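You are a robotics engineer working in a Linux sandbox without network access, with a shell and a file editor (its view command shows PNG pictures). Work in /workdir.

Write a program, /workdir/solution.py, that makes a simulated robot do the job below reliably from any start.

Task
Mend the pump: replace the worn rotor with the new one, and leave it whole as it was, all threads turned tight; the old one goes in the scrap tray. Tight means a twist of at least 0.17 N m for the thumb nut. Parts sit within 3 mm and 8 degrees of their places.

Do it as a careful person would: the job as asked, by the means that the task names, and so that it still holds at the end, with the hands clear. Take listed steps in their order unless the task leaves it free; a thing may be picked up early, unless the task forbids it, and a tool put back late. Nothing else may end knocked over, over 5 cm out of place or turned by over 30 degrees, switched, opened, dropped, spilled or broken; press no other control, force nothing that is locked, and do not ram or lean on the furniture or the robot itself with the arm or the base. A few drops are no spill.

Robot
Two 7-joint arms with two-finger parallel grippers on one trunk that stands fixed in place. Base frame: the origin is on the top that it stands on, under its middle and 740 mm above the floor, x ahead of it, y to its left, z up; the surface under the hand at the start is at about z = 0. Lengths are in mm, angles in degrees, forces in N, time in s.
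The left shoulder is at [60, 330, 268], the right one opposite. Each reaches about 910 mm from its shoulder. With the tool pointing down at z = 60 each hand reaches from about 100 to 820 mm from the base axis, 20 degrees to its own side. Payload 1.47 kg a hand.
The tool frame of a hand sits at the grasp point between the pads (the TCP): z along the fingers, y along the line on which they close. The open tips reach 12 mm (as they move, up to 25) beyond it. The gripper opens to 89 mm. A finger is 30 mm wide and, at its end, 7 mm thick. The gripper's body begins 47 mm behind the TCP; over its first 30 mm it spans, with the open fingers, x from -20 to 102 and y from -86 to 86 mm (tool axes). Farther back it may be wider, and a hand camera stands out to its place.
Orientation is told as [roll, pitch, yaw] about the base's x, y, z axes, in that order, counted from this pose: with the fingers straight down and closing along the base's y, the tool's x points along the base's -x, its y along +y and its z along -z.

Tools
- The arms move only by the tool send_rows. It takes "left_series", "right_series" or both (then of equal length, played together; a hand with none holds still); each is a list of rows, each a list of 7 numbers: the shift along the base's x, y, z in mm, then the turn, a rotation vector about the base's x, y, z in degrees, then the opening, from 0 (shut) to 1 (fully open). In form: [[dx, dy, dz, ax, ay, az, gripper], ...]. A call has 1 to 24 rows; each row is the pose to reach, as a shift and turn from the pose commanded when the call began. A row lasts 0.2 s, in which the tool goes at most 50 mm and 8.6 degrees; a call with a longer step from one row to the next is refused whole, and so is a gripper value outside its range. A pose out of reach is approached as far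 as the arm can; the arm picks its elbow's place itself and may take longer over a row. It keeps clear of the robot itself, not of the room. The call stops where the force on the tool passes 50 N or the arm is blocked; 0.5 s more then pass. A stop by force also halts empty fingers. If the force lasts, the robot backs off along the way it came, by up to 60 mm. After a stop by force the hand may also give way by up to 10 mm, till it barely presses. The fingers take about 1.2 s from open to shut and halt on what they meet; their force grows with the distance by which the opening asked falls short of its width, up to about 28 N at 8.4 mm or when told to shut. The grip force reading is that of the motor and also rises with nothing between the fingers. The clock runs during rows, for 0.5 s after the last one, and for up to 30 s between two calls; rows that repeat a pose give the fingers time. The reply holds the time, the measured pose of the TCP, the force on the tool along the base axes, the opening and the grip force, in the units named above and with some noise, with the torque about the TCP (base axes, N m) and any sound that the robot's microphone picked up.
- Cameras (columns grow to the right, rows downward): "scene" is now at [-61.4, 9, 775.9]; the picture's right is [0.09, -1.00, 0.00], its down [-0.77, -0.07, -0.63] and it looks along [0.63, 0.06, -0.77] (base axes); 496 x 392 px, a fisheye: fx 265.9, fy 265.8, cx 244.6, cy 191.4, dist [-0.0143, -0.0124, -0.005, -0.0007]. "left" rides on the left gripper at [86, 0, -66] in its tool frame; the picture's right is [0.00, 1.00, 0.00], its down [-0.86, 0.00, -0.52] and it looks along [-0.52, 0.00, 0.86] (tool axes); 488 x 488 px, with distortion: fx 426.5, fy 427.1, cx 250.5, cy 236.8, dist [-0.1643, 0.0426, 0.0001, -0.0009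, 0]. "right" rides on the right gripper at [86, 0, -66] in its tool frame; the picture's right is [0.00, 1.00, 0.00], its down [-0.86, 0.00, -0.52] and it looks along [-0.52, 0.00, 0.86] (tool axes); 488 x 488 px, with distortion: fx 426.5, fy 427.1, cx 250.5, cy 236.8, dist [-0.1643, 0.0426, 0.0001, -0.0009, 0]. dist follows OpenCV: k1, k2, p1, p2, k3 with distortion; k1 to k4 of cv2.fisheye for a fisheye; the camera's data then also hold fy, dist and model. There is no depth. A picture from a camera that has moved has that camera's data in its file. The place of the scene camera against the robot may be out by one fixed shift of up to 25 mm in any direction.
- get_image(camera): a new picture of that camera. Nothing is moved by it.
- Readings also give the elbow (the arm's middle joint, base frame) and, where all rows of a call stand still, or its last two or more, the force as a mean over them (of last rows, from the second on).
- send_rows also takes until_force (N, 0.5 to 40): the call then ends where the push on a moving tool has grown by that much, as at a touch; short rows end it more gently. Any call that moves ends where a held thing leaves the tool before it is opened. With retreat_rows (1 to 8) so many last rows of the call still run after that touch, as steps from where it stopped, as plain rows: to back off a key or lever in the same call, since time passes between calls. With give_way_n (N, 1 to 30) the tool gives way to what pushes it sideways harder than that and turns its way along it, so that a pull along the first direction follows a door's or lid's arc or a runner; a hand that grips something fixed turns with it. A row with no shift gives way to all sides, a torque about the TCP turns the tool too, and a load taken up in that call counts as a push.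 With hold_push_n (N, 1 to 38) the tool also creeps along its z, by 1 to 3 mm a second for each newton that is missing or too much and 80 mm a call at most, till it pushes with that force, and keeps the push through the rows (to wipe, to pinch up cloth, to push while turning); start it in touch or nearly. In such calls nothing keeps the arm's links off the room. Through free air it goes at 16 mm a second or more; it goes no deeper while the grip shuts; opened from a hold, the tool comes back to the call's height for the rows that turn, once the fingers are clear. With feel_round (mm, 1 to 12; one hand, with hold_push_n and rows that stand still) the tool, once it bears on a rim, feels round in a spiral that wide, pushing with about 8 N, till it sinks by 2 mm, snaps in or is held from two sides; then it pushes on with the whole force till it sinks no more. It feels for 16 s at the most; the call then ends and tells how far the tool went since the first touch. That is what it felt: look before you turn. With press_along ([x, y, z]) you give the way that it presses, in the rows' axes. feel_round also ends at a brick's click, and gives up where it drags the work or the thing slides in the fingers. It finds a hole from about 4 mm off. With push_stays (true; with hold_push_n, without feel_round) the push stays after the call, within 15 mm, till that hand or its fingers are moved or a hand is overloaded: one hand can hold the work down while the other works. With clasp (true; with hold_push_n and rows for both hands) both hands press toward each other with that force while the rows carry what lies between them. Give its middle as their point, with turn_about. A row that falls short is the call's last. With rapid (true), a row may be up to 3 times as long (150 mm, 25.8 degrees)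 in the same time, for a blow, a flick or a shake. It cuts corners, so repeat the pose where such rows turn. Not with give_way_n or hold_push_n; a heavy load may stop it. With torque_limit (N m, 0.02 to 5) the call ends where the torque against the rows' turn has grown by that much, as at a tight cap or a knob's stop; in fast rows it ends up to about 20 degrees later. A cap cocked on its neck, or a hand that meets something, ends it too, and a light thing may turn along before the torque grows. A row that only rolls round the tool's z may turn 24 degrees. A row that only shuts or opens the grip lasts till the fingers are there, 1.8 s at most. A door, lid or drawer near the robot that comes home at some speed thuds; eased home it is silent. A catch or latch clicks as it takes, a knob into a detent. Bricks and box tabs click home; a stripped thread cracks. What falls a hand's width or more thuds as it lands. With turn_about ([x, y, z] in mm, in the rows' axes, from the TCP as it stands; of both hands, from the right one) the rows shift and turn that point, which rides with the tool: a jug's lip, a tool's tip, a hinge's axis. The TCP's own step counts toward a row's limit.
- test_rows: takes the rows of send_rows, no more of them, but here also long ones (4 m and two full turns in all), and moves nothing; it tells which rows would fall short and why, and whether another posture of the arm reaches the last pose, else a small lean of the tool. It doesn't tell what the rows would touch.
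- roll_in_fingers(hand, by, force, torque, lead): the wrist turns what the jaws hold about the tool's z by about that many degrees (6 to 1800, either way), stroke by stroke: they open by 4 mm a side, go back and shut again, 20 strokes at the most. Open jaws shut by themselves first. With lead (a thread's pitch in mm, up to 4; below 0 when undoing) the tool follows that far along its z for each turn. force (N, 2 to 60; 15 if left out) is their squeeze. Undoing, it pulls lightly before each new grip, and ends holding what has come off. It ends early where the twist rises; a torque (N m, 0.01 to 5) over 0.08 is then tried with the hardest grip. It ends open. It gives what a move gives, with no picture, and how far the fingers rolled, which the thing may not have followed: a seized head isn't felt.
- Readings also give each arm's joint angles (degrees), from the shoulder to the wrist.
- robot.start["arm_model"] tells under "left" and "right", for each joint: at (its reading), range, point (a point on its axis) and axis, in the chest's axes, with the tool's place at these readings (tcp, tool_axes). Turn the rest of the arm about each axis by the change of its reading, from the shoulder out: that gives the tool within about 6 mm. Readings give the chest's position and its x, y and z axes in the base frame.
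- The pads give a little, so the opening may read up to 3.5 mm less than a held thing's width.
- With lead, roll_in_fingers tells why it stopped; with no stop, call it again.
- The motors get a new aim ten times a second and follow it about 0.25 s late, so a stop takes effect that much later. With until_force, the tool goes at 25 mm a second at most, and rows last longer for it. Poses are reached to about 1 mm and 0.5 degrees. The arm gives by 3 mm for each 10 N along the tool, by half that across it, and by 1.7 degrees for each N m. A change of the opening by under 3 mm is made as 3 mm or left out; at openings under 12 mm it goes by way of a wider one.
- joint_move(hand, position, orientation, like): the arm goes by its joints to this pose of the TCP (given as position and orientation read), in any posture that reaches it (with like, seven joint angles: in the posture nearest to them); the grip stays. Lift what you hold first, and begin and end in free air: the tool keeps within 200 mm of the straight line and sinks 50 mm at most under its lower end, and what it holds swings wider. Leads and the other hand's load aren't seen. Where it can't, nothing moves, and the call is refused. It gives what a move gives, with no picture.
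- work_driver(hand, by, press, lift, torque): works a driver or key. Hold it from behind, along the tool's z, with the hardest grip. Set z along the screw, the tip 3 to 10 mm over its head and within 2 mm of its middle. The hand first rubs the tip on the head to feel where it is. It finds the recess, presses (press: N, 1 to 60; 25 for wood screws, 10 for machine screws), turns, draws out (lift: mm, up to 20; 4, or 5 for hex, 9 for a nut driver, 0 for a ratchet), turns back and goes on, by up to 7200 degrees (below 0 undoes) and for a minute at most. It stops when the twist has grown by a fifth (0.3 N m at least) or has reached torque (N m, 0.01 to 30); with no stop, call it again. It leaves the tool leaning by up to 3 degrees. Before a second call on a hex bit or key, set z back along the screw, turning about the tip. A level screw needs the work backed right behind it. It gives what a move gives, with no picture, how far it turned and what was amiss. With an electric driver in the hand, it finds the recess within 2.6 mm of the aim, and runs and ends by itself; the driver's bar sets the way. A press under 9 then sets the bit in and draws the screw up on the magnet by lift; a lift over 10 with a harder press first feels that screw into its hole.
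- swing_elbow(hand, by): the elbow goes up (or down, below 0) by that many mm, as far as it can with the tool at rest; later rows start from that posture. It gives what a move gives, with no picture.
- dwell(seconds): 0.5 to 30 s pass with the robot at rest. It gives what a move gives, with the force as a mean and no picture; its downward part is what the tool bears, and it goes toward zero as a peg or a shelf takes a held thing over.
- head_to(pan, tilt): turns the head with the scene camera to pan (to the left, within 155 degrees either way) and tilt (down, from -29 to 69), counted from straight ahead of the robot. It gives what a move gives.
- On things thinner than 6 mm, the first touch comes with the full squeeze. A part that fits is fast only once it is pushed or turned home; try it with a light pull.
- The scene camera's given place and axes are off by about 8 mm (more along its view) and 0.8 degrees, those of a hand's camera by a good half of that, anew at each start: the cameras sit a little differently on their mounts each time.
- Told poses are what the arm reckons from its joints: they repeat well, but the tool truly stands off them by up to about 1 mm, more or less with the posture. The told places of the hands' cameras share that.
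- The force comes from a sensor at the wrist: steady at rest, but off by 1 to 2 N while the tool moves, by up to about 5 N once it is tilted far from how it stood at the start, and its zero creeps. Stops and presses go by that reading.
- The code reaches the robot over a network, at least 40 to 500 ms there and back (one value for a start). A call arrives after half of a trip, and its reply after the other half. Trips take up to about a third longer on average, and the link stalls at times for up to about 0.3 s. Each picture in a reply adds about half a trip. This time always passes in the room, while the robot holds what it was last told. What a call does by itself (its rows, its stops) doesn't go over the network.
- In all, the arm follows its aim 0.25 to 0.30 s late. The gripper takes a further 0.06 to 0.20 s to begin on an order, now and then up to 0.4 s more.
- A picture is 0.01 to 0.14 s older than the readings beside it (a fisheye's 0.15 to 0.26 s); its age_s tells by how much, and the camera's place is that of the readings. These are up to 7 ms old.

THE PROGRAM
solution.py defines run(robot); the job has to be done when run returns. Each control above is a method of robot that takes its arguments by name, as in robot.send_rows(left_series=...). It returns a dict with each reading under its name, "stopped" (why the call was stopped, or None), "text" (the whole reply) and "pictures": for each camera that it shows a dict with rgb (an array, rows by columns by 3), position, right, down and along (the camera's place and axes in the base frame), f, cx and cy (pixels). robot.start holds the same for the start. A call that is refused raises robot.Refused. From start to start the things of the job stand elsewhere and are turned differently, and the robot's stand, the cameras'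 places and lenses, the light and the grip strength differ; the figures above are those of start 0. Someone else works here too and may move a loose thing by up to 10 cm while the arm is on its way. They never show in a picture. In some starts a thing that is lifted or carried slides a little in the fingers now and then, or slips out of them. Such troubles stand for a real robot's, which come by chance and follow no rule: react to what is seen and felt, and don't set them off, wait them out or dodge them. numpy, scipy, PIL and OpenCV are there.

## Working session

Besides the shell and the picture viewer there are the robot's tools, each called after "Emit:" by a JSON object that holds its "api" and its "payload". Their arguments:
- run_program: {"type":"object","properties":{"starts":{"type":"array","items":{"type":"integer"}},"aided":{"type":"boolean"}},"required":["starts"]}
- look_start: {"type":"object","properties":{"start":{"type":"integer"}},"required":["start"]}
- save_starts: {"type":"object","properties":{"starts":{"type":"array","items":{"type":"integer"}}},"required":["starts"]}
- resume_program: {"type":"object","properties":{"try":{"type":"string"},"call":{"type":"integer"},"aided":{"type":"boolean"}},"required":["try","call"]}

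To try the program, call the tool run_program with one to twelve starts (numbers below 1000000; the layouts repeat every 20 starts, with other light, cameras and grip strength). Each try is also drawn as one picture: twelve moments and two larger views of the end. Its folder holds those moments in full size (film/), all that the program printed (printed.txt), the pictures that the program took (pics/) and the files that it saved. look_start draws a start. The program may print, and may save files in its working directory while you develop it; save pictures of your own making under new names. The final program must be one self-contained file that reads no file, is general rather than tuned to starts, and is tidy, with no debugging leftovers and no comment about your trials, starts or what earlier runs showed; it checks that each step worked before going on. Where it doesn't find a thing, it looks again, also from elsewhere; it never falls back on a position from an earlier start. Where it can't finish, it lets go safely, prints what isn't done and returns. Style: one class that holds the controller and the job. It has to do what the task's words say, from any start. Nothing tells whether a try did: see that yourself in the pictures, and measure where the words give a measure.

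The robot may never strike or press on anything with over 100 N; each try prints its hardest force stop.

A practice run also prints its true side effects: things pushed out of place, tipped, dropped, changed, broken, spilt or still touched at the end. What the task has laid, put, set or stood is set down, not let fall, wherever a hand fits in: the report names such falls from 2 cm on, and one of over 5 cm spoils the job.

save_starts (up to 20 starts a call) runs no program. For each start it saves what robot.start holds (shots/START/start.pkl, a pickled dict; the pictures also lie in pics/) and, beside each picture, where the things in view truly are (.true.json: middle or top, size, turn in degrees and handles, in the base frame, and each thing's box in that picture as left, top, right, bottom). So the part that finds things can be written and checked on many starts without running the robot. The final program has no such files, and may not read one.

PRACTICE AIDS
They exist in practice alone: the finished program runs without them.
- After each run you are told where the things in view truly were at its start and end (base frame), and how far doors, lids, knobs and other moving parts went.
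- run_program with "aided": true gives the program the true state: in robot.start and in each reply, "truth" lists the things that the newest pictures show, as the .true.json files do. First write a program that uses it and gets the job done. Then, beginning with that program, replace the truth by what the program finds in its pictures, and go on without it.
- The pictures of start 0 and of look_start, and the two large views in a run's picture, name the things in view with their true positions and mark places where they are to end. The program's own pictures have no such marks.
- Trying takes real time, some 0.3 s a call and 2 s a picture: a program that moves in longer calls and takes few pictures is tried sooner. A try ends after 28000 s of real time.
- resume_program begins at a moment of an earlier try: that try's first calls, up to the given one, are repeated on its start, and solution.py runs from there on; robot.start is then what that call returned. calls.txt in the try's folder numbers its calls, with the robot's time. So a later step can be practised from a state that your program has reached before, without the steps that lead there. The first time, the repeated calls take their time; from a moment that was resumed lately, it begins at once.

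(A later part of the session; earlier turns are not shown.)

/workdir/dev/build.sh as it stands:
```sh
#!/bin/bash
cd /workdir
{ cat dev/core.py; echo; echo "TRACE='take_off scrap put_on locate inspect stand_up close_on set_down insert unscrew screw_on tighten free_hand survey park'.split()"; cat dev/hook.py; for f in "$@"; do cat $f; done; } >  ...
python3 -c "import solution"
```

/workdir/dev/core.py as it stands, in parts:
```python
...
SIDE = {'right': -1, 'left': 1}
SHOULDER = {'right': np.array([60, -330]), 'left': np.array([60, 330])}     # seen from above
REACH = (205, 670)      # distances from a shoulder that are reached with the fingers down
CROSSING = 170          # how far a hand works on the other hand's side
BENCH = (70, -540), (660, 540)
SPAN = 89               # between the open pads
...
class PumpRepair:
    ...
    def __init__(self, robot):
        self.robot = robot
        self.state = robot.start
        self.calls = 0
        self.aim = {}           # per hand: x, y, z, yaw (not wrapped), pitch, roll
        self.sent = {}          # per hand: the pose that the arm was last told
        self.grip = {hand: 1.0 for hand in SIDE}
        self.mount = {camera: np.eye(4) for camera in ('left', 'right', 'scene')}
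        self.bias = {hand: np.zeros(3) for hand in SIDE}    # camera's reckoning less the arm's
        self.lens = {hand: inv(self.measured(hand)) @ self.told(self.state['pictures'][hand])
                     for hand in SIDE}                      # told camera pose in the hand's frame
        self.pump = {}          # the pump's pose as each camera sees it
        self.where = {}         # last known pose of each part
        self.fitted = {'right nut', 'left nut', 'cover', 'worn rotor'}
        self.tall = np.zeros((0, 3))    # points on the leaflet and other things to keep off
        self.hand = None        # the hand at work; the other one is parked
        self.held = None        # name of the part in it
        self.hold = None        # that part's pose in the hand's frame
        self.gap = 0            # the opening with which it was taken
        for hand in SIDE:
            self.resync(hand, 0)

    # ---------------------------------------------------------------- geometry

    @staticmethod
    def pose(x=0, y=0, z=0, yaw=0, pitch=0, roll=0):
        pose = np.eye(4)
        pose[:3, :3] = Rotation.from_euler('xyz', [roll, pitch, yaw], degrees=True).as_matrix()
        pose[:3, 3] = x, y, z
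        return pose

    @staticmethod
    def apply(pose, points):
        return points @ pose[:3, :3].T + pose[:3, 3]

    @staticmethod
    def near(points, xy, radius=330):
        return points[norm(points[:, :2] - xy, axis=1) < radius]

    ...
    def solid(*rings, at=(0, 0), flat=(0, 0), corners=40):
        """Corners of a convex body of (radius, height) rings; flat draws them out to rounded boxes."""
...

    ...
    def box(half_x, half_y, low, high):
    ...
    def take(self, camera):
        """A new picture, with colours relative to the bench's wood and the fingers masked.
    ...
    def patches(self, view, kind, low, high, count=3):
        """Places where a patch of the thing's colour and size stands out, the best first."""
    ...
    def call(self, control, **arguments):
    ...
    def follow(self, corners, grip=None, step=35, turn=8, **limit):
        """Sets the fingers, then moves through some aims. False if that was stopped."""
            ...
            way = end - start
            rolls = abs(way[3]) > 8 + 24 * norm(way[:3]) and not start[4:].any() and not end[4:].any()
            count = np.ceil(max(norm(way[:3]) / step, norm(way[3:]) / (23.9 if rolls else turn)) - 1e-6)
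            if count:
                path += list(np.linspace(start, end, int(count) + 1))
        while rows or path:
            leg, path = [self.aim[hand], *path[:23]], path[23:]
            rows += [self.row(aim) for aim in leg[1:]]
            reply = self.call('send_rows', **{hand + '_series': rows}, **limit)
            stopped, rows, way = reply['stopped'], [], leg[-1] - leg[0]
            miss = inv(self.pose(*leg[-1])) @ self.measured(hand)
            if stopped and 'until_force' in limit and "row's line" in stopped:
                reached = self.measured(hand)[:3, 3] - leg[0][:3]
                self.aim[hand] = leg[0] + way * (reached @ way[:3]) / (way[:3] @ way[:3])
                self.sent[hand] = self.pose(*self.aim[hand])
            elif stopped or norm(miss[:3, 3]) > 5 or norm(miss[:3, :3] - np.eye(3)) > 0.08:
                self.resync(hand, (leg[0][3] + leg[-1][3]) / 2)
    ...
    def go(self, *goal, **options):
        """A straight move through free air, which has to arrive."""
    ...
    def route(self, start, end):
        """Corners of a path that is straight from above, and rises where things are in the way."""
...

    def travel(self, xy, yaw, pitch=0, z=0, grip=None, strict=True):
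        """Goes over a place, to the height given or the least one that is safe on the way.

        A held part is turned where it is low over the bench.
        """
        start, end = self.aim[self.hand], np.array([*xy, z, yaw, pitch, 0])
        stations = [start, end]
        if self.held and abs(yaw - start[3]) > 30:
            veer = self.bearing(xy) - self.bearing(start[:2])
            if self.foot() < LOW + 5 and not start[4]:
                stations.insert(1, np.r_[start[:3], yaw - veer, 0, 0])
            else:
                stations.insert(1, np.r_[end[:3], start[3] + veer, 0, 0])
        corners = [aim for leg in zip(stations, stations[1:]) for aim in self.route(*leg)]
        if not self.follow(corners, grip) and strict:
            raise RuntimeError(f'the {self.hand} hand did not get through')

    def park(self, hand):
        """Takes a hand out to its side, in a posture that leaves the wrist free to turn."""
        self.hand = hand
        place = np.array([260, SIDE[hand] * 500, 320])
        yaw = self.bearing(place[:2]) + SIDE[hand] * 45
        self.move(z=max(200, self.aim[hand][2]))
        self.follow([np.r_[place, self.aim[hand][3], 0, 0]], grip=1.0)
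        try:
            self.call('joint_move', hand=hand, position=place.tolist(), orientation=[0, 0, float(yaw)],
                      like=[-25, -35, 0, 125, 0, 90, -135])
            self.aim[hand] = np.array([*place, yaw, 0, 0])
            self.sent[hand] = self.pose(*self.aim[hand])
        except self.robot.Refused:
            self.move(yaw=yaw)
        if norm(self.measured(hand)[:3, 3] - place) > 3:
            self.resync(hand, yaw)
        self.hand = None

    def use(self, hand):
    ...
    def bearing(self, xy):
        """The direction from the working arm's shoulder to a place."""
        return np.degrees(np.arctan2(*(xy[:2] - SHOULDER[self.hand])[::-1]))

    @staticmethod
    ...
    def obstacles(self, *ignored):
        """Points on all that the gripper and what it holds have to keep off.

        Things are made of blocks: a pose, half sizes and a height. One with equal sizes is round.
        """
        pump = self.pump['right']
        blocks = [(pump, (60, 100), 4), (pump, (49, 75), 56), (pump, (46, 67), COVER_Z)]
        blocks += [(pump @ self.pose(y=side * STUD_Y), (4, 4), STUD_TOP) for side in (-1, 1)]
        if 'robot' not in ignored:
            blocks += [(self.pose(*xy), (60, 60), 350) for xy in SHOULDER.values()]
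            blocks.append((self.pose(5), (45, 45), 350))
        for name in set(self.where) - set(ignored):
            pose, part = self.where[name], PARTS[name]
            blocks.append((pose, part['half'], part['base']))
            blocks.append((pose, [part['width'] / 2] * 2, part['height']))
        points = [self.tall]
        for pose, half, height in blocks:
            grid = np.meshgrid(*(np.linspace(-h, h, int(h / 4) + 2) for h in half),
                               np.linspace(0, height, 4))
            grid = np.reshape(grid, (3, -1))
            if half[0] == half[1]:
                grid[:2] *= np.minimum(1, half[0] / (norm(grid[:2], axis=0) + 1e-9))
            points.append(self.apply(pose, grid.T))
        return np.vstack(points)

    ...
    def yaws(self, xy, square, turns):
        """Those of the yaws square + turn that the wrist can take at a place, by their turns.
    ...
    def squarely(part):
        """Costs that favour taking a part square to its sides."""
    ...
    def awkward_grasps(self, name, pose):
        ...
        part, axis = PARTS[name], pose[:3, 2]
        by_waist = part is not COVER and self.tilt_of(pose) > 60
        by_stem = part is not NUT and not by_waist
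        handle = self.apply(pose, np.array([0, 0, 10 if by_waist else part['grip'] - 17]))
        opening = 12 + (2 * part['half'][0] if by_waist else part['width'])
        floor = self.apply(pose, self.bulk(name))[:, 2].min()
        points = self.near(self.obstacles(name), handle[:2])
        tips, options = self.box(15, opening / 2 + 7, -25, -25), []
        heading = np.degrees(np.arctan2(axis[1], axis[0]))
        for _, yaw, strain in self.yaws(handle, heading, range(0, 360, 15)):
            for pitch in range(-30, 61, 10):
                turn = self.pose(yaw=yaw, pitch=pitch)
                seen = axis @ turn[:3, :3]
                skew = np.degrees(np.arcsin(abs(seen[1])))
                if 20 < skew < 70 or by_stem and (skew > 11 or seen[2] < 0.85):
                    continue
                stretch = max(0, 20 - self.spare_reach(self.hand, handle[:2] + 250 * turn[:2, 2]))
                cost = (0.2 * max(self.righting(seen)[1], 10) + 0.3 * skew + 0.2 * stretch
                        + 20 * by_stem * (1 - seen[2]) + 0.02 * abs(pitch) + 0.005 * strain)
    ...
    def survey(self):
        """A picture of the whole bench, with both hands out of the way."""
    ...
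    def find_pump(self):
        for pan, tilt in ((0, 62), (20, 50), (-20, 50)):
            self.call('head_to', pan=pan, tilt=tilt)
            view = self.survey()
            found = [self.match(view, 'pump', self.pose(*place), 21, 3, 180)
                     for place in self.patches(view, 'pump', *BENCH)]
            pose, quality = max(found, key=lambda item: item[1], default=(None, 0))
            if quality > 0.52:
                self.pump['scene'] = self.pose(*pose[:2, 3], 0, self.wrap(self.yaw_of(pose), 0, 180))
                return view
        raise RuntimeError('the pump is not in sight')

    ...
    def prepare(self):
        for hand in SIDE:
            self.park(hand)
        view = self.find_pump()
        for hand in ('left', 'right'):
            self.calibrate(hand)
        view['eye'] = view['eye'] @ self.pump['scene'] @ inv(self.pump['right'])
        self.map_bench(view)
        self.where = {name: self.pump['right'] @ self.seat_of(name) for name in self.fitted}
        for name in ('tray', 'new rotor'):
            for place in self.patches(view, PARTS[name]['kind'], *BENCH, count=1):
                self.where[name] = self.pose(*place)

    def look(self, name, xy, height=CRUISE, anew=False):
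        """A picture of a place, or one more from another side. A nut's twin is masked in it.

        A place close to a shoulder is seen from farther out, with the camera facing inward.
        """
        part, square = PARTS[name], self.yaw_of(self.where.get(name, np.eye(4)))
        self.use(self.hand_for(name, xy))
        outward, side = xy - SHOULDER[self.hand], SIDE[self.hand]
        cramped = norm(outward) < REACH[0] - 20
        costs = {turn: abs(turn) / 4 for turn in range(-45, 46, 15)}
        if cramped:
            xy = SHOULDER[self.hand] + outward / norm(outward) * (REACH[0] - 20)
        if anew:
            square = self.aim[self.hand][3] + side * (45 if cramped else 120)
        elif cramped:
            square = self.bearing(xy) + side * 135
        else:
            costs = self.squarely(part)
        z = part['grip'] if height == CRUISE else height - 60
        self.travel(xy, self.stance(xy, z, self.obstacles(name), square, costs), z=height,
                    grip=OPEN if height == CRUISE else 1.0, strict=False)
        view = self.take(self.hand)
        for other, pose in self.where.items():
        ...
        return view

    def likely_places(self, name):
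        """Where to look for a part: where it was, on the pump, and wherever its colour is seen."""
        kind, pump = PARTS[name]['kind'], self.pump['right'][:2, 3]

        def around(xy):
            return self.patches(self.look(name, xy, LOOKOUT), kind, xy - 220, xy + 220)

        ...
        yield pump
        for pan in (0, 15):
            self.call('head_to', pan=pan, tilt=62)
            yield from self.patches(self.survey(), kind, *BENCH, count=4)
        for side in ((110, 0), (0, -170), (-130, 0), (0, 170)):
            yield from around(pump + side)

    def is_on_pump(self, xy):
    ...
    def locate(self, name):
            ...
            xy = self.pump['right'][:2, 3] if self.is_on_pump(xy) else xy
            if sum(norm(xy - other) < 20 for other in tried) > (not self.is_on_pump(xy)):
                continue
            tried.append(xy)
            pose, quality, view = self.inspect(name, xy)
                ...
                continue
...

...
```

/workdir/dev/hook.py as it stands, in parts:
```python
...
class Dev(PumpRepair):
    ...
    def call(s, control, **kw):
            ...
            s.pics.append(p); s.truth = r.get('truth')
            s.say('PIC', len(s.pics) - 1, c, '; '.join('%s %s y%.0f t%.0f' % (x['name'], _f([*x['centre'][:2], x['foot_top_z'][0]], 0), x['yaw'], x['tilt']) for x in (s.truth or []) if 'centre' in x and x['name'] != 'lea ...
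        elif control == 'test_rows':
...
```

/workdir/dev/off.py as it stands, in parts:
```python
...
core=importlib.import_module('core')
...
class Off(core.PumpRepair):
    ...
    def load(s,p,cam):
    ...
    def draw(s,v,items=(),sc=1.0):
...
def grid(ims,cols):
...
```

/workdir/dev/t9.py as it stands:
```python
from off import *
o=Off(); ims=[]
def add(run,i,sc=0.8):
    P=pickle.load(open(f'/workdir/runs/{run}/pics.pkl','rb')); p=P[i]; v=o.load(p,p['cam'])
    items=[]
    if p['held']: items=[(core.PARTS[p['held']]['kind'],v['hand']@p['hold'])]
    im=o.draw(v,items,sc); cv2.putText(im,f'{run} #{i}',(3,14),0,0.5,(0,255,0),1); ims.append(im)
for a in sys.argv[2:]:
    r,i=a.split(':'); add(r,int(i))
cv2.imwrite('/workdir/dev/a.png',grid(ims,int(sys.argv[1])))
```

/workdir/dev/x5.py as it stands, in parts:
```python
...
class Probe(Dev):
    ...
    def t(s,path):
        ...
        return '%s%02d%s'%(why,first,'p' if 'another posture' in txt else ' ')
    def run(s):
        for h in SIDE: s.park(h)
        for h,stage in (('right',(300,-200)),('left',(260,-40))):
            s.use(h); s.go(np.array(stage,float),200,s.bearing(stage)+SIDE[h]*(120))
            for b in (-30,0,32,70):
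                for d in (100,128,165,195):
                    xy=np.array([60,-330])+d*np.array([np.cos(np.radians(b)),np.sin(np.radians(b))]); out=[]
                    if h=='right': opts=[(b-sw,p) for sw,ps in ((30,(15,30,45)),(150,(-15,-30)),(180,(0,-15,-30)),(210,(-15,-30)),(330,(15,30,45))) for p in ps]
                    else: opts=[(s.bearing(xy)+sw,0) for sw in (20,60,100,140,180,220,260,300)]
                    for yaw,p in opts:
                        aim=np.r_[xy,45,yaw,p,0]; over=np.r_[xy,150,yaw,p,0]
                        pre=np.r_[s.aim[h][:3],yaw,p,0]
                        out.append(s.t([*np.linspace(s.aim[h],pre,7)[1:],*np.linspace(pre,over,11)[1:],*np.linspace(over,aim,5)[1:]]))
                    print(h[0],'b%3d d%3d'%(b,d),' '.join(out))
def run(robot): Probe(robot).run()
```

```bash
cd /workdir; awk '$1>=270 && $1<=330' runs/022_start76/log.txt | grep -v '  !! ' | sed 's/new rotor[^;]*; pump cover[^;]*; //; s/; worn rotor.*//; s/ F \[[^]]*\]//; s/ M \[[^]]*\]//; s/send_rows //' | grep -v ">> park\|joint_move" | tail -62 | cut -c1-230; cd dev; python3 t9.py 3 022_start76:32 022_start76:33 022_start76:35
```

```text
 286  709.4 >> inspect left nut [304.91  -1.29]
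 287  715.6 r  p [304.7 -15.1 149.8] o [0.1 0.0 -63.5] w 44.0 g 0.1 j [-6 -14 58 138 15 50 -76] 
 288  718.0 r  p [304.1 -1.0 149.9] o [0.1 -0.1 0.5] w 44.0 g 0.1 j [4 -8 49 137 8 49 -133] 
 289  718.0 PIC 66 right thumb nut [34 -68 0] y132 t180; thumb nut [360 -52 79] y86 t0
 289  718.0    match nut [309.2 -22.7 0.0 -0.0 0.0 0.0] q 0.21
 290  722.4 r  p [303.7 -34.2 149.4] o [-0.4 0.0 -119.6] w 44.0 g 0.0 j [-14 -22 63 141 25 53 -30] 
 291  722.4 PIC 67 right thumb nut [34 -68 0] y132 t180; thumb nut [360 -52 79] y86 t0
 292  725.0 r  p [304.0 -33.8 150.5] o [0.1 0.2 120.0] w 44.0 g 0.0 j [-32 -46 74 138 49 68 73] 
 293  725.0 PIC 68 right thumb nut [34 -68 0] y132 t180; thumb nut [360 -52 79] y86 t0
 293  725.0    examine left nut [312.4 -42.0 29.1 71.2 -59.5 -68.7] tilt 79 q 0.22 (0 s)
 294  732.3 r  p [344.8 115.8 223.2] o [0.0 -0.3 -63.3] w 88.3 g 0.0 j [-70 -21 119 103 20 68 -73] 
 295  734.7 r  p [359.9 169.4 249.1] o [0.1 -0.1 0.5] w 88.3 g 0.0 j [-86 -28 134 85 20 76 -134] 
 296  734.7 PIC 69 right thumb nut [34 -68 0] y132 t180; thumb nut [360 -52 79] y86 t0
 296  734.7 >> free_hand
 296  734.7 >> put_on left nut
 296  734.7 >> stand_up left nut
 296  734.7 >> locate left nut
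 296  734.7 >> inspect left nut [359.91  -0.29]
 297  737.5 r  p [359.4 -0.2 200.9] o [-0.2 -0.2 0.4] w 88.3 g 0.1 j [-76 5 125 125 -5 58 -128] 
 298  737.5 PIC 70 right thumb nut [34 -68 0] y132 t180; thumb nut [360 -52 79] y86 t0
 299  740.1 r  p [360.2 0.1 199.9] o [0.0 0.0 -119.9] w 88.3 g 0.0 j [-81 4 129 125 -4 58 -9] 
 300  740.1 PIC 71 right thumb nut [34 -68 0] y132 t180; thumb nut [360 -52 79] y86 t0
 301  742.7 r  p [360.1 -0.8 199.8] o [0.1 0.1 120.4] w 88.3 g 0.1 j [-84 4 132 125 -4 58 110] 
 302  742.7 PIC 72 right thumb nut [34 -68 0] y132 t180; thumb nut [360 -52 79] y86 t0
 302  742.7    examine left nut [298.6 27.1 75.8 -0.0 80.7 -0.6] tilt 81 q 0.31 (2 s)
 303  750.9 r  p [360.2 37.8 236.8] o [0.0 0.2 -63.8] w 88.3 g 0.1 j [-72 -1 123 115 1 64 -66] 
 304  753.3 r  p [360.6 50.9 250.0] o [0.1 0.1 0.5] w 88.3 g 0.0 j [-70 -4 121 111 4 67 -132] 
 305  753.3 PIC 73 right thumb nut [34 -68 0] y132 t180; thumb nut [360 -52 79] y86 t0
 306  755.1 head_to r {'pan': 0, 'tilt': 62} p [360.2 50.6 249.4] o [0.1 0.1 0.3] w 88.3 g 0.0 j [-70 -4 121 111 4 67 -132] 
 306  755.1 >> survey
 307  759.5 r  p [259.9 -499.9 320.4] o [0.2 -0.1 0.3] w 88.3 g 0.1 j [-121 86 143 131 -46 124 -155] 
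 309  763.9 PIC 74 scene thumb nut [34 -68 0] y132 t180; thumb nut [360 -52 79] y86 t0
 309  763.9 >> inspect left nut [ 81.88 -13.81]
 310  770.2 r  p [81.8 -14.0 174.0] o [-0.1 0.0 30.3] w 44.8 g 0.1 j [30 -43 51 149 36 66 -154] 
 311  770.2 PIC 75 right thumb nut [34 -68 0] y132 t180; thumb nut [360 -52 79] y86 t0
 311  770.2    match nut [33.4 -68.4 0.0 0.0 0.0 0.0] q 0.83
 312  773.2 r  p [34.4 -69.1 154.4] o [0.0 0.1 45.3] w 44.5 g 0.0 j [49 -52 45 160 37 67 -161] right hand out of reach, approached as far as the arm can: row 9 (row 9: the arm would meet the robot's body; short by 4.0 mm and 0.0 d
 313  773.2 PIC 76 right thumb nut [34 -68 0] y132 t180; thumb nut [360 -52 79] y86 t0
 313  773.2    match nut [33.3 -68.7 0.0 -0.0 0.0 0.0] q 0.79
 314  773.2 test_rows [11 -7 -127 -9 64 -68 0] right hand would fall short: row 1, 17 (row 1: the arm would meet the robot's body; short by 3.0 mm and 4.0 degrees; no clear posture reaches the last
 315  773.2 test_rows [8 -6 -124 -7 53 -70 0] right hand would fall short: row 1, 17 (row 1: the arm would meet the robot's body; short by 4.0 mm and 5.0 degrees; no clear posture reaches the last
 316  773.2 test_rows [5 -11 -125 -40 6 -282 0] right hand would fall short: row 1, 2, 3, 4, 5, 6, 7, 8, 9, 10, 11, 12, 13, 14 (row 1: the arm would meet the robot's body; short by 3.0 mm and 14.0 d
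 317  773.2 test_rows [13 -4 -127 -16 60 -54 0] right hand would fall short: row 1, 17 (row 1: the arm would meet the robot's body; short by 3.0 mm and 4.0 degrees; no clear posture reaches the last
 318  773.2 test_rows [9 -10 -127 -0 66 -81 0] right hand would fall short: row 1, 14, 15, 16, 17 (row 1: the arm would meet the robot's body; short by 3.0 mm and 4.0 degrees; no clear posture reac
 319  773.2 test_rows [-2 1 -123 -78 11 -272 0] right hand would fall short: row 1, 2, 3, 4, 5, 6, 7, 8, 9, 10, 11, 12, 13, 14 (row 1: the arm would meet the robot's body; short by 4.0 mm and 17.0 d
 320  773.2 test_rows [-12 -10 -127 63 64 -156 0] right hand would fall short: row 1, 2, 8, 9, 10, 11, 12, 13, 14, 15, 16, 17 (row 1: the arm would meet the robot's body; short by 4.0 mm and 10.0 degr
 321  773.2 test_rows [0 -2 -124 -95 0 -249 0] right hand would fall short: row 1, 2, 3, 4, 5, 6, 7, 8, 9, 10, 11, 12, 13, 14, 15, 16, 17 (row 1: the arm would meet the robot's body; short by 4.0 m
 322  773.2 test_rows [1 -2 -123 -65 0 -261 0] right hand would fall short: row 1, 2, 3, 4, 5, 6, 7, 8, 9, 10, 11, 12, 13, 14, 15, 16, 17 (row 1: the arm would meet the robot's body; short by 4.0 m
 323  773.2 test_rows [7 -8 -124 -0 55 -84 0] right hand would fall short: row 1, 14, 15, 16, 17 (row 1: the arm would meet the robot's body; short by 3.0 mm and 5.0 degrees; another posture of th
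 324  773.2 test_rows [-9 -13 -127 51 67 -144 0] right hand would fall short: row 1, 2, 8, 10, 11, 12, 13, 14, 15, 16, 17 (row 1: the arm would meet the robot's body; short by 4.0 mm and 9.0 degrees;
 325  773.2 test_rows [-0 -2 -124 -112 15 -256 0] right hand would fall short: row 1, 2, 3, 4, 5, 6, 7, 8, 9, 10, 11, 12, 13, 14, 15, 16, 17 (row 1: the arm would meet the robot's body; short by 4.0 m
 326  773.2 test_rows [-2 -2 -124 26 -15 29 0] right hand would fall short: row 1, 2, 16, 17 (row 1: the arm would meet the robot's body; short by 4.0 mm and 3.0 degrees; no clear posture reaches t
 327  773.2 test_rows [-3 -3 -122 24 -18 14 0] right hand would fall short: row 1, 2, 3, 17 (row 1: the arm would meet the robot's body; short by 4.0 mm and 2.0 degrees; no clear posture reaches th
 328  773.2 test_rows [4 -5 -123 -0 44 -86 0] right hand would fall short: row 1, 2, 15, 16, 17 (row 1: the arm would meet the robot's body; short by 4.0 mm and 6.0 degrees; another posture of the
 328  773.2 >> free_hand
 328  773.2 >> put_on left nut
 328  773.2 >> stand_up left nut
 328  773.2 >> locate left nut
 328  773.2 >> inspect left nut [ 33.33 -68.73]
 329  779.1 r  p [34.8 -68.6 154.4] o [0.1 0.0 45.3] w 44.5 g 0.1 j [49 -52 45 160 37 67 -161] right hand out of reach, approached as far as the arm can: row 1 (row 1: the arm would meet the robot's body; short by 4.0 mm and 0.0 d
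 330  779.1 PIC 77 right thumb nut [34 -68 0] y132 t180; thumb nut [360 -52 79] y86 t0
 330  779.1    match nut [33.4 -68.8 0.0 0.0 0.0 0.0] q 0.87
```

View /workdir/dev/a.png

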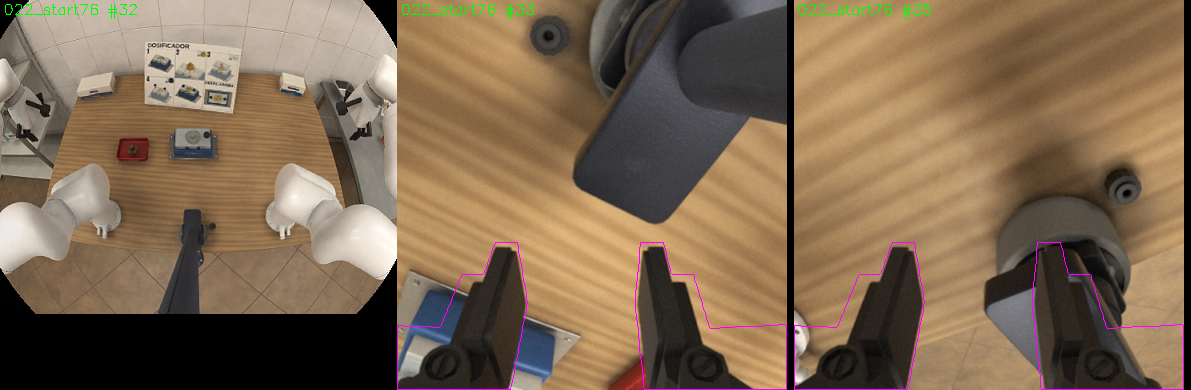

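```bash
cd /workdir; python3 - <<'E'
s=open('/workdir/dev/x5.py').read()
i=s.index('    def run(s):')
s=s[:i]+'''    def run(s):
        for h in SIDE: s.park(h)
        s.call('head_to',pan=0,tilt=62); print(s.take('scene')['position'])
        h='right'; s.use(h); s.go(np.array((330,-250.)),200,0); s.go(np.array((190,-110.)),170,-60)
        for head in ((0,62),(0,20)):
          s.call('head_to',pan=head[0],tilt=head[1]); print('head',head,s.take('scene')['position'])
          for b in (0,-30,-63,-90):
            for d in (62,76,95):
                xy=d*np.array([np.cos(np.radians(b)),np.sin(np.radians(b))]); out=[]
                opts=[(b+sw,p) for sw,ps in ((0,(30,45,60)),(40,(30,60)),(-40,(30,60)),(180,(0,-15,-30))) for p in ps]
                for yaw,p in opts:
                    be=s.bearing(xy); yaw=be-((be-yaw)%360)
                    tcp=np.r_[xy,12]+s.pose(yaw=yaw,pitch=p)[:3,:3]@(0,0,20); tcp[2]=max(tcp[2],30)
                    aim=np.r_[tcp,yaw,p,0]; over=np.r_[tcp[:2],150,yaw,p,0]
                    pre=np.r_[s.aim[h][:3],yaw,p,0]
                    out.append(s.t([*np.linspace(s.aim[h],pre,7)[1:],*np.linspace(pre,over,11)[1:],*np.linspace(over,aim,7)[1:]]))
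                print(h[0],'b%3d d%3d'%(b,d),' '.join(out))
def run(robot): Probe(robot).run()
'''
open('/workdir/dev/x6.py','w').write(s)
E
bash dev/build.sh dev/x6.py
```

```text
(no output)
```

Emit:
{"api": "run_program", "payload": {"starts": [76], "aided": true}}

```text
start 76: the program ran to its end; ended at 85 s after 252 calls; force stops 0; side effects: none; picture: runs/023_start76/film.png
truly, at the start (base frame, mm): new rotor middle [295.0, -218.0, 18.0], turned -52.0 degrees; pump cover middle [360.0, 0.0, 87.0], turned -90.0 degrees; thumb nut middle [360.0, 52.0, 89.0], turned -90.0 degrees; thumb nut middle [360.0, -52.0, 89.0], turned -90.0 degrees; worn rotor middle [360.0, 0.0, 74.0], turned -90.0 degrees; scrap tray top [340.0, 250.0, 4.0], turned -90.0 degrees; scrap tray middle [340.0, 250.0, 14.0], turned -90.0 degrees; leaflet middle [661.0, 13.0, 133.0], turned -99.0 degrees
truly, at the end (base frame, mm): new rotor middle [295.0, -218.0, 18.0], turned -52.0 degrees; pump cover middle [360.0, 0.0, 87.0], turned -90.0 degrees; thumb nut middle [360.0, 52.0, 89.0], turned -90.0 degrees; thumb nut middle [360.0, -52.0, 89.0], turned -90.0 degrees; worn rotor middle [360.0, 0.0, 74.0], turned -90.0 degrees; scrap tray top [340.0, 250.0, 4.0], turned -90.0 degrees; scrap tray middle [340.0, 250.0, 14.0], turned -90.0 degrees
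[-79.2   0.  757.8]
head (0, 62) [-79.2   0.  757.8]
r b  0 d 62 ok   ok   ok   B21  B22  B21  B22  B21  ok   ok  
r b  0 d 76 ok   ok   ok   B21  ok   B21  ok   ok   ok   ok  
r b  0 d 95 ok   ok   ok   ok   ok   ok   ok   ok   ok   ok  
r b-30 d 62 ok   ok   ok   B21  B22  B17  J09  B21  ok   ok  
r b-30 d 76 ok   ok   ok   B21  ok   B17  J09  ok   ok   ok  
r b-30 d 95 ok   ok   ok   ok   ok   B17p J10  ok   ok   ok  
r b-63 d 62 J18p J11p J10  B21  B22  J08  J05  B18  ok   B13p
r b-63 d 76 J17p J11p J10  B21  ok   J08  J05  ok   B20p B12p
r b-63 d 95 J15p J11p J11  ok   ok   J08  J05  ok   B19p B12p
r b-90 d 62 J09p J06  J05  B17  J13  B21  J04  B17  ok   J09p
r b-90 d 76 J09p J06  J05  J17  J13  B21  J04p ok   ok   J09p
r b-90 d 95 J09  J06  J05  J15p J12  ok   J04p ok   ok   J09p
head (0, 20) [-33.5   0.  837.5]
r b  0 d 62 ok   ok   ok   B21  B22  B21  B22  B21  ok   ok  
r b  0 d 76 ok   ok   ok   B21  ok   B21  ok   ok   ok   ok  
r b  0 d 95 ok   ok   ok   ok   ok   ok   ok   ok   ok   ok  
r b-30 d 62 ok   ok   ok   B21  B22  B17  J09  B21  ok   ok  
r b-30 d 76 ok   ok   ok   B21  ok   B17  J09  ok   ok   ok  
r b-30 d 95 ok   ok   ok   ok   ok   B17p J10  ok   ok   ok  
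r b-63 d 62 J18p J11p J10  B21  B22  J08  J05  B18  ok   B13p
r b-63 d 76 J17p J11p J10  B21  ok   J08  J05  ok   B20p B12p
r b-63 d 95 J15p J11p J11  ok   ok   J08  J05  ok   B19p B12p
r b-90 d 62 J09p J06  J05  B17  J13  B21  J04  B17  ok   J09p
r b-90 d 76 J09p J06  J05  J17  J13  B21  J04p ok   ok   J09p
r b-90 d 95 J09  J06  J05  J15p J12  ok   J04p ok   ok   J09p
```

```bash
cd /workdir/dev; cat > t23.py <<'E'
from off import *
o=Off(); P=pickle.load(open('/workdir/runs/022_start76/pics.pkl','rb')); ims=[]
for i in (33,34,35,36,38,76):
    p=P[i]; v=o.load(p,p['cam'])
    sh={'a':(o.solid((44,0),(44,40)),'light',1,()),'b':(o.box(45,22,70,78)+[25,0,0],'light',1,())}
    im=o.draw(v,[(sh,o.pose())],0.9); cv2.putText(im,f"{i} {np.round(p['tcp'])} {p['ori'][2]}",(3,14),0,0.5,(0,255,0),1); ims.append(im)
cv2.imwrite('a.png',grid(ims,3))
E
python3 t23.py
```

```text
(no output)
```

View /workdir/dev/a.png

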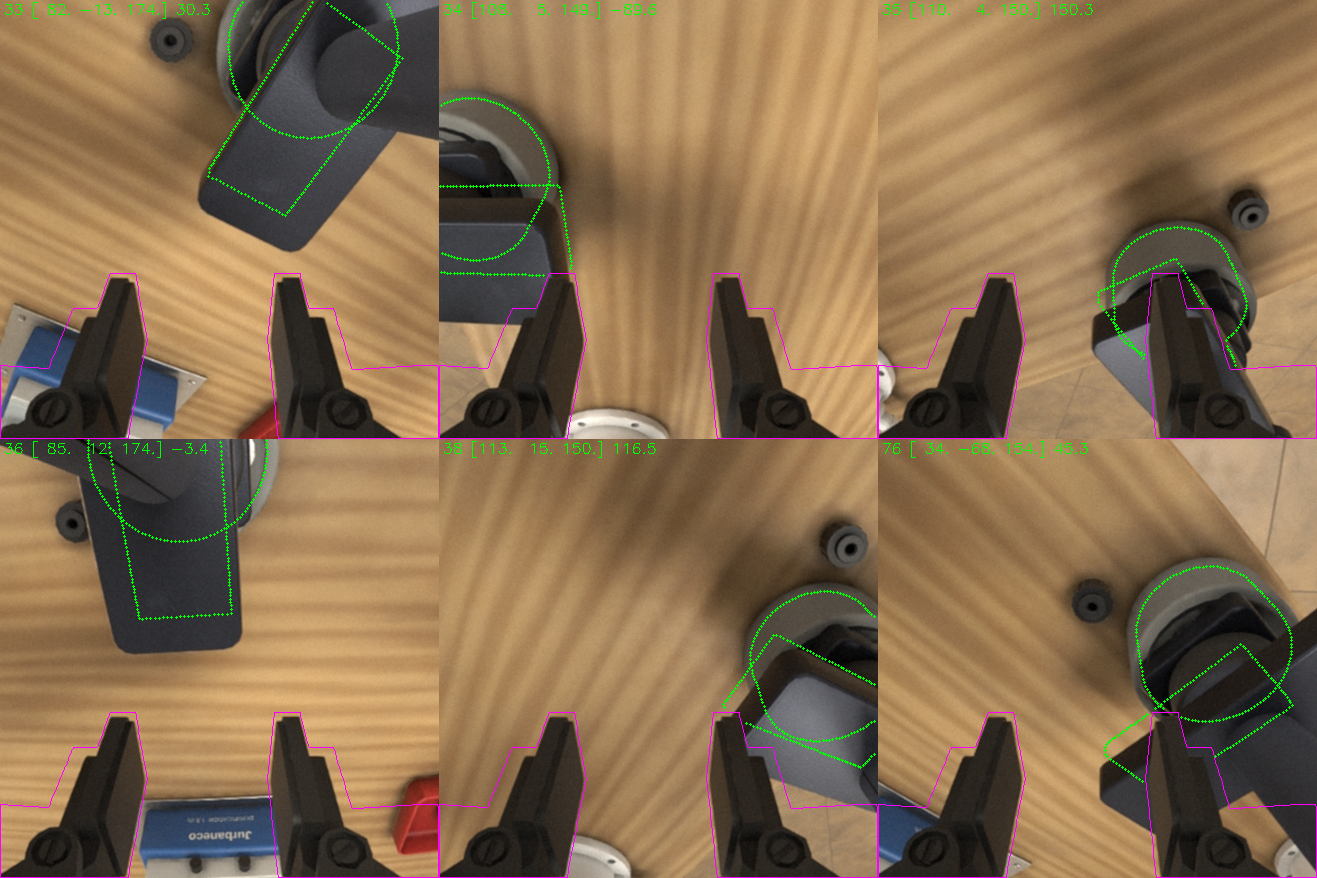

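```bash
cd /workdir; cp dev/core.py dev/core_v3e.py; python3 - <<'E'
p='/workdir/dev/core.py'; s=open(p).read()
def rep(a,b,n=1):
    global s
    assert s.count(a)==n,(a,s.count(a)); s=s.replace(a,b)
rep("BENCH = (70, -540), (660, 540)","BENCH = (-30, -540), (660, 540)")
rep('''            blocks.append((self.pose(5), (45, 45), 350))
''','''            blocks += [(np.eye(4), (49, 49), 85), (self.pose(25), (48, 24), 102),   # the head's post
                       (np.eye(4), (24, 24), 350)]
''')
rep('''    def travel(self, xy, yaw, pitch=0''','''    def detour(self, start, end):
        """The aims after start on a way to end that does not cut close by the shoulder."""
        line, shoulder = np.linspace(start, end, 9), SHOULDER[self.hand]
        radii = norm(line[:, :2] - shoulder, axis=1)
        if radii.min() > min(REACH[0], radii[0], radii[-1]) - 5:
            return [end]
        bearing = (self.bearing(start) + self.bearing(end)) / 2
        line[4, :2] = shoulder + 300 * self.pose(yaw=bearing)[:2, 0]
        return [line[4], end]

    def travel(self, xy, yaw, pitch=0''')
rep('''        corners = [aim for leg in zip(stations, stations[1:]) for aim in self.route(*leg)]
''','''        stations[1:] = [aim for leg in zip(stations, stations[1:]) for aim in self.detour(*leg)]
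        corners = [aim for leg in zip(stations, stations[1:]) for aim in self.route(*leg)]
''')
rep('''        self.follow([np.r_[place, self.aim[hand][3], 0, 0]], grip=1.0)
''','''        self.follow(self.detour(self.aim[hand], np.r_[place, self.aim[hand][3], 0, 0]), grip=1.0)
''')
rep('''        return np.degrees(np.arctan2(*(xy[:2] - SHOULDER[self.hand])[::-1]))
''','''        return self.heading(xy[:2] - SHOULDER[self.hand])
''')
rep('''    @staticmethod
    def yaw_of(pose):''','''    @staticmethod
    def heading(vector):
        return np.degrees(np.arctan2(vector[1], vector[0]))

    @staticmethod
    def yaw_of(pose):''')
rep('''        heading = np.degrees(np.arctan2(axis[1], axis[0]))
        for _, yaw, strain in self.yaws(handle, heading, range(0, 360, 15)):
''','''        for _, yaw, strain in self.yaws(handle, self.heading(axis), range(0, 360, 15)):
''')
rep('''        A place close to a shoulder is seen from farther out, with the camera facing inward.
''','''        A place close to a shoulder or the post is seen from farther out, facing inward.
''')
rep('''        outward, side = xy - SHOULDER[self.hand], SIDE[self.hand]
        cramped = norm(outward) < REACH[0] - 20
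        costs = {turn: abs(turn) / 4 for turn in range(-45, 46, 15)}
        if cramped:
            xy = SHOULDER[self.hand] + outward / norm(outward) * (REACH[0] - 20)
        if anew:
            square = self.aim[self.hand][3] + side * (45 if cramped else 120)
        elif cramped:
            square = self.bearing(xy) + side * 135
        else:
            costs = self.squarely(part)
''','''        side, spread, costs = SIDE[self.hand], 120, self.squarely(part)
        close = {turn: abs(turn) / 4 for turn in range(-45, 46, 15)}
        for centre, radius in ((SHOULDER[self.hand], REACH[0] - 20), (np.zeros(2), 140)):
            if norm(xy - centre) < radius:
                outward = self.heading(xy - centre)
                xy = centre + radius * self.pose(yaw=outward)[:2, 0]
                square, spread, costs = outward + side * 135, 45, close
        if anew:
            square, costs = self.aim[self.hand][3] + side * spread, close
''')
rep('''        """Where to look for a part: where it was, on the pump, and wherever its colour is seen."""
''','''        """Where to look for a part: where it was, on the pump, and wherever its colour is seen.

        In the scene camera's picture, what has changed since the beginning comes first.
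        """
''')
rep('''        for pan in (0, 15):
            self.call('head_to', pan=pan, tilt=62)
            yield from self.patches(self.survey(), kind, *BENCH, count=4)
''','''        view = self.survey()
        change = abs(view['colour'] - self.first_view['colour']).max(2)
        changed = cv2.dilate(np.float32(change > 0.2), np.ones((3, 3)))
        for free in (changed, view['free']):
            yield from self.patches(dict(view, free=free), kind, *BENCH)
''')
rep('''        view = self.find_pump()
        for hand in ('left', 'right'):''','''        view = self.first_view = self.find_pump()
        for hand in ('left', 'right'):''')
rep('''        self.where = {}         # last known pose of each part
''','''        self.first_view = None  # the scene camera's picture of the untouched bench
        self.where = {}         # last known pose of each part
''')
rep('''            if sum(norm(xy - other) < 20 for other in tried) > (not self.is_on_pump(xy)):
                continue
''','''            looks = sum(norm(xy - other) < 20 for other in tried)
            if looks > (not self.is_on_pump(xy)) or np.any(self.near(self.tall, xy, 10)[:, 2] > 150):
                continue
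''')
open(p,'w').write(s)
E
awk 'length>104 {print NR": "length": "$0}' dev/core.py
cd dev; cat > t24.py <<'E'
from off import *
import glob
# scene-diff search on all stored later scene pictures
ims=[]
for f in sorted(glob.glob('/workdir/runs/0[12][0-9]_*/pics.pkl')):
    P=pickle.load(open(f,'rb')); sc=[p for p in P if p['cam']=='scene']
    if len(sc)<2 or 'right' not in sc[1]['pump']: continue
    o=Off(); v0=o.load(sc[0],'scene')
    for p in sc[1:]:
        if abs(p['position'][1]-sc[0]['position'][1])>1: continue
        v=o.load(p,'scene'); o.pump=p['pump']; v['eye']=v['eye']@o.pump['scene']@inv(o.pump['right'])
        change = abs(v['colour'] - v0['colour']).max(2); changed = cv2.dilate(np.float32(change > 0.2), np.ones((3, 3)))
        out=[]
        for kind,nm in (('nut','thumb nut'),('cover','pump cover'),('rotor','new rotor'),('worn','worn rotor')):
            ts=[np.array(t['centre'][:2]) for t in p['truth'] if t['name']==nm and 'centre' in t and t['foot_top_z'][0]<20]
            t0=[np.array(t['centre'][:2]) for t in sc[0]['truth'] if t['name']==nm and 'centre' in t and t['foot_top_z'][0]<20]
            ts=[t for t in ts if all(norm(t-u)>10 for u in t0)]
            pl=o.patches(dict(v,free=changed),kind,*core.BENCH)
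            if ts: out.append('%s %s'%(kind,[next((i for i,q in enumerate(pl) if norm(q-t)<30),'MISS%s'%t) for t in ts]))
        print(f.split('/')[3],p['call'],out)
        ims.append(np.uint8(v['rgb'][:,:,::-1]*(0.3+0.7*changed[...,None])))
cv2.imwrite('a.png',grid(ims[::max(1,len(ims)//6)][:6],3))
E
python3 t24.py
```

```text
012_start20 143 ['nut [1, 0]', 'cover [0]', 'worn [0]']
012_start20 166 ['nut [0, 1]', 'cover [0]', 'worn [0]']
012_start20 189 ['nut [0, 1]', 'cover [0]', 'worn [0]']
015_start43 80 []
015_start44 81 ['nut [0]']
015_start45 221 ['nut [1, 0]', 'cover [0]', 'worn [0]']
015_start45 294 ['nut [1, 0]', 'cover [1]', 'worn [0]']
015_start48 95 ['nut [0]']
015_start50 80 ['nut [0]']
015_start53 188 ['nut [1, 0]', 'cover [0]']
015_start54 71 ["nut ['MISS[-827.  392.]']"]
015_start54 81 ["nut ['MISS[-827.  392.]']"]
017_start45 177 ['nut [0, 1]', 'cover [1]', 'worn [0]']
017_start45 282 ['nut [0, 1]', 'cover [1]', 'worn [0]']
017_start45 383 ['nut [0, 1]', 'cover [0]', 'worn [0]']
017_start46 156 ['nut [0, 1]']
017_start46 270 ['nut [0, 1]']
017_start46 382 ['nut [0, 1]']
017_start48 185 ['nut [1, 0]', 'worn [0]']
021_start60 60 ['rotor [0]']
022_start76 203 ['nut [0]', 'worn [0]']
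022_start76 309 ['nut [0]', 'worn [0]']
```

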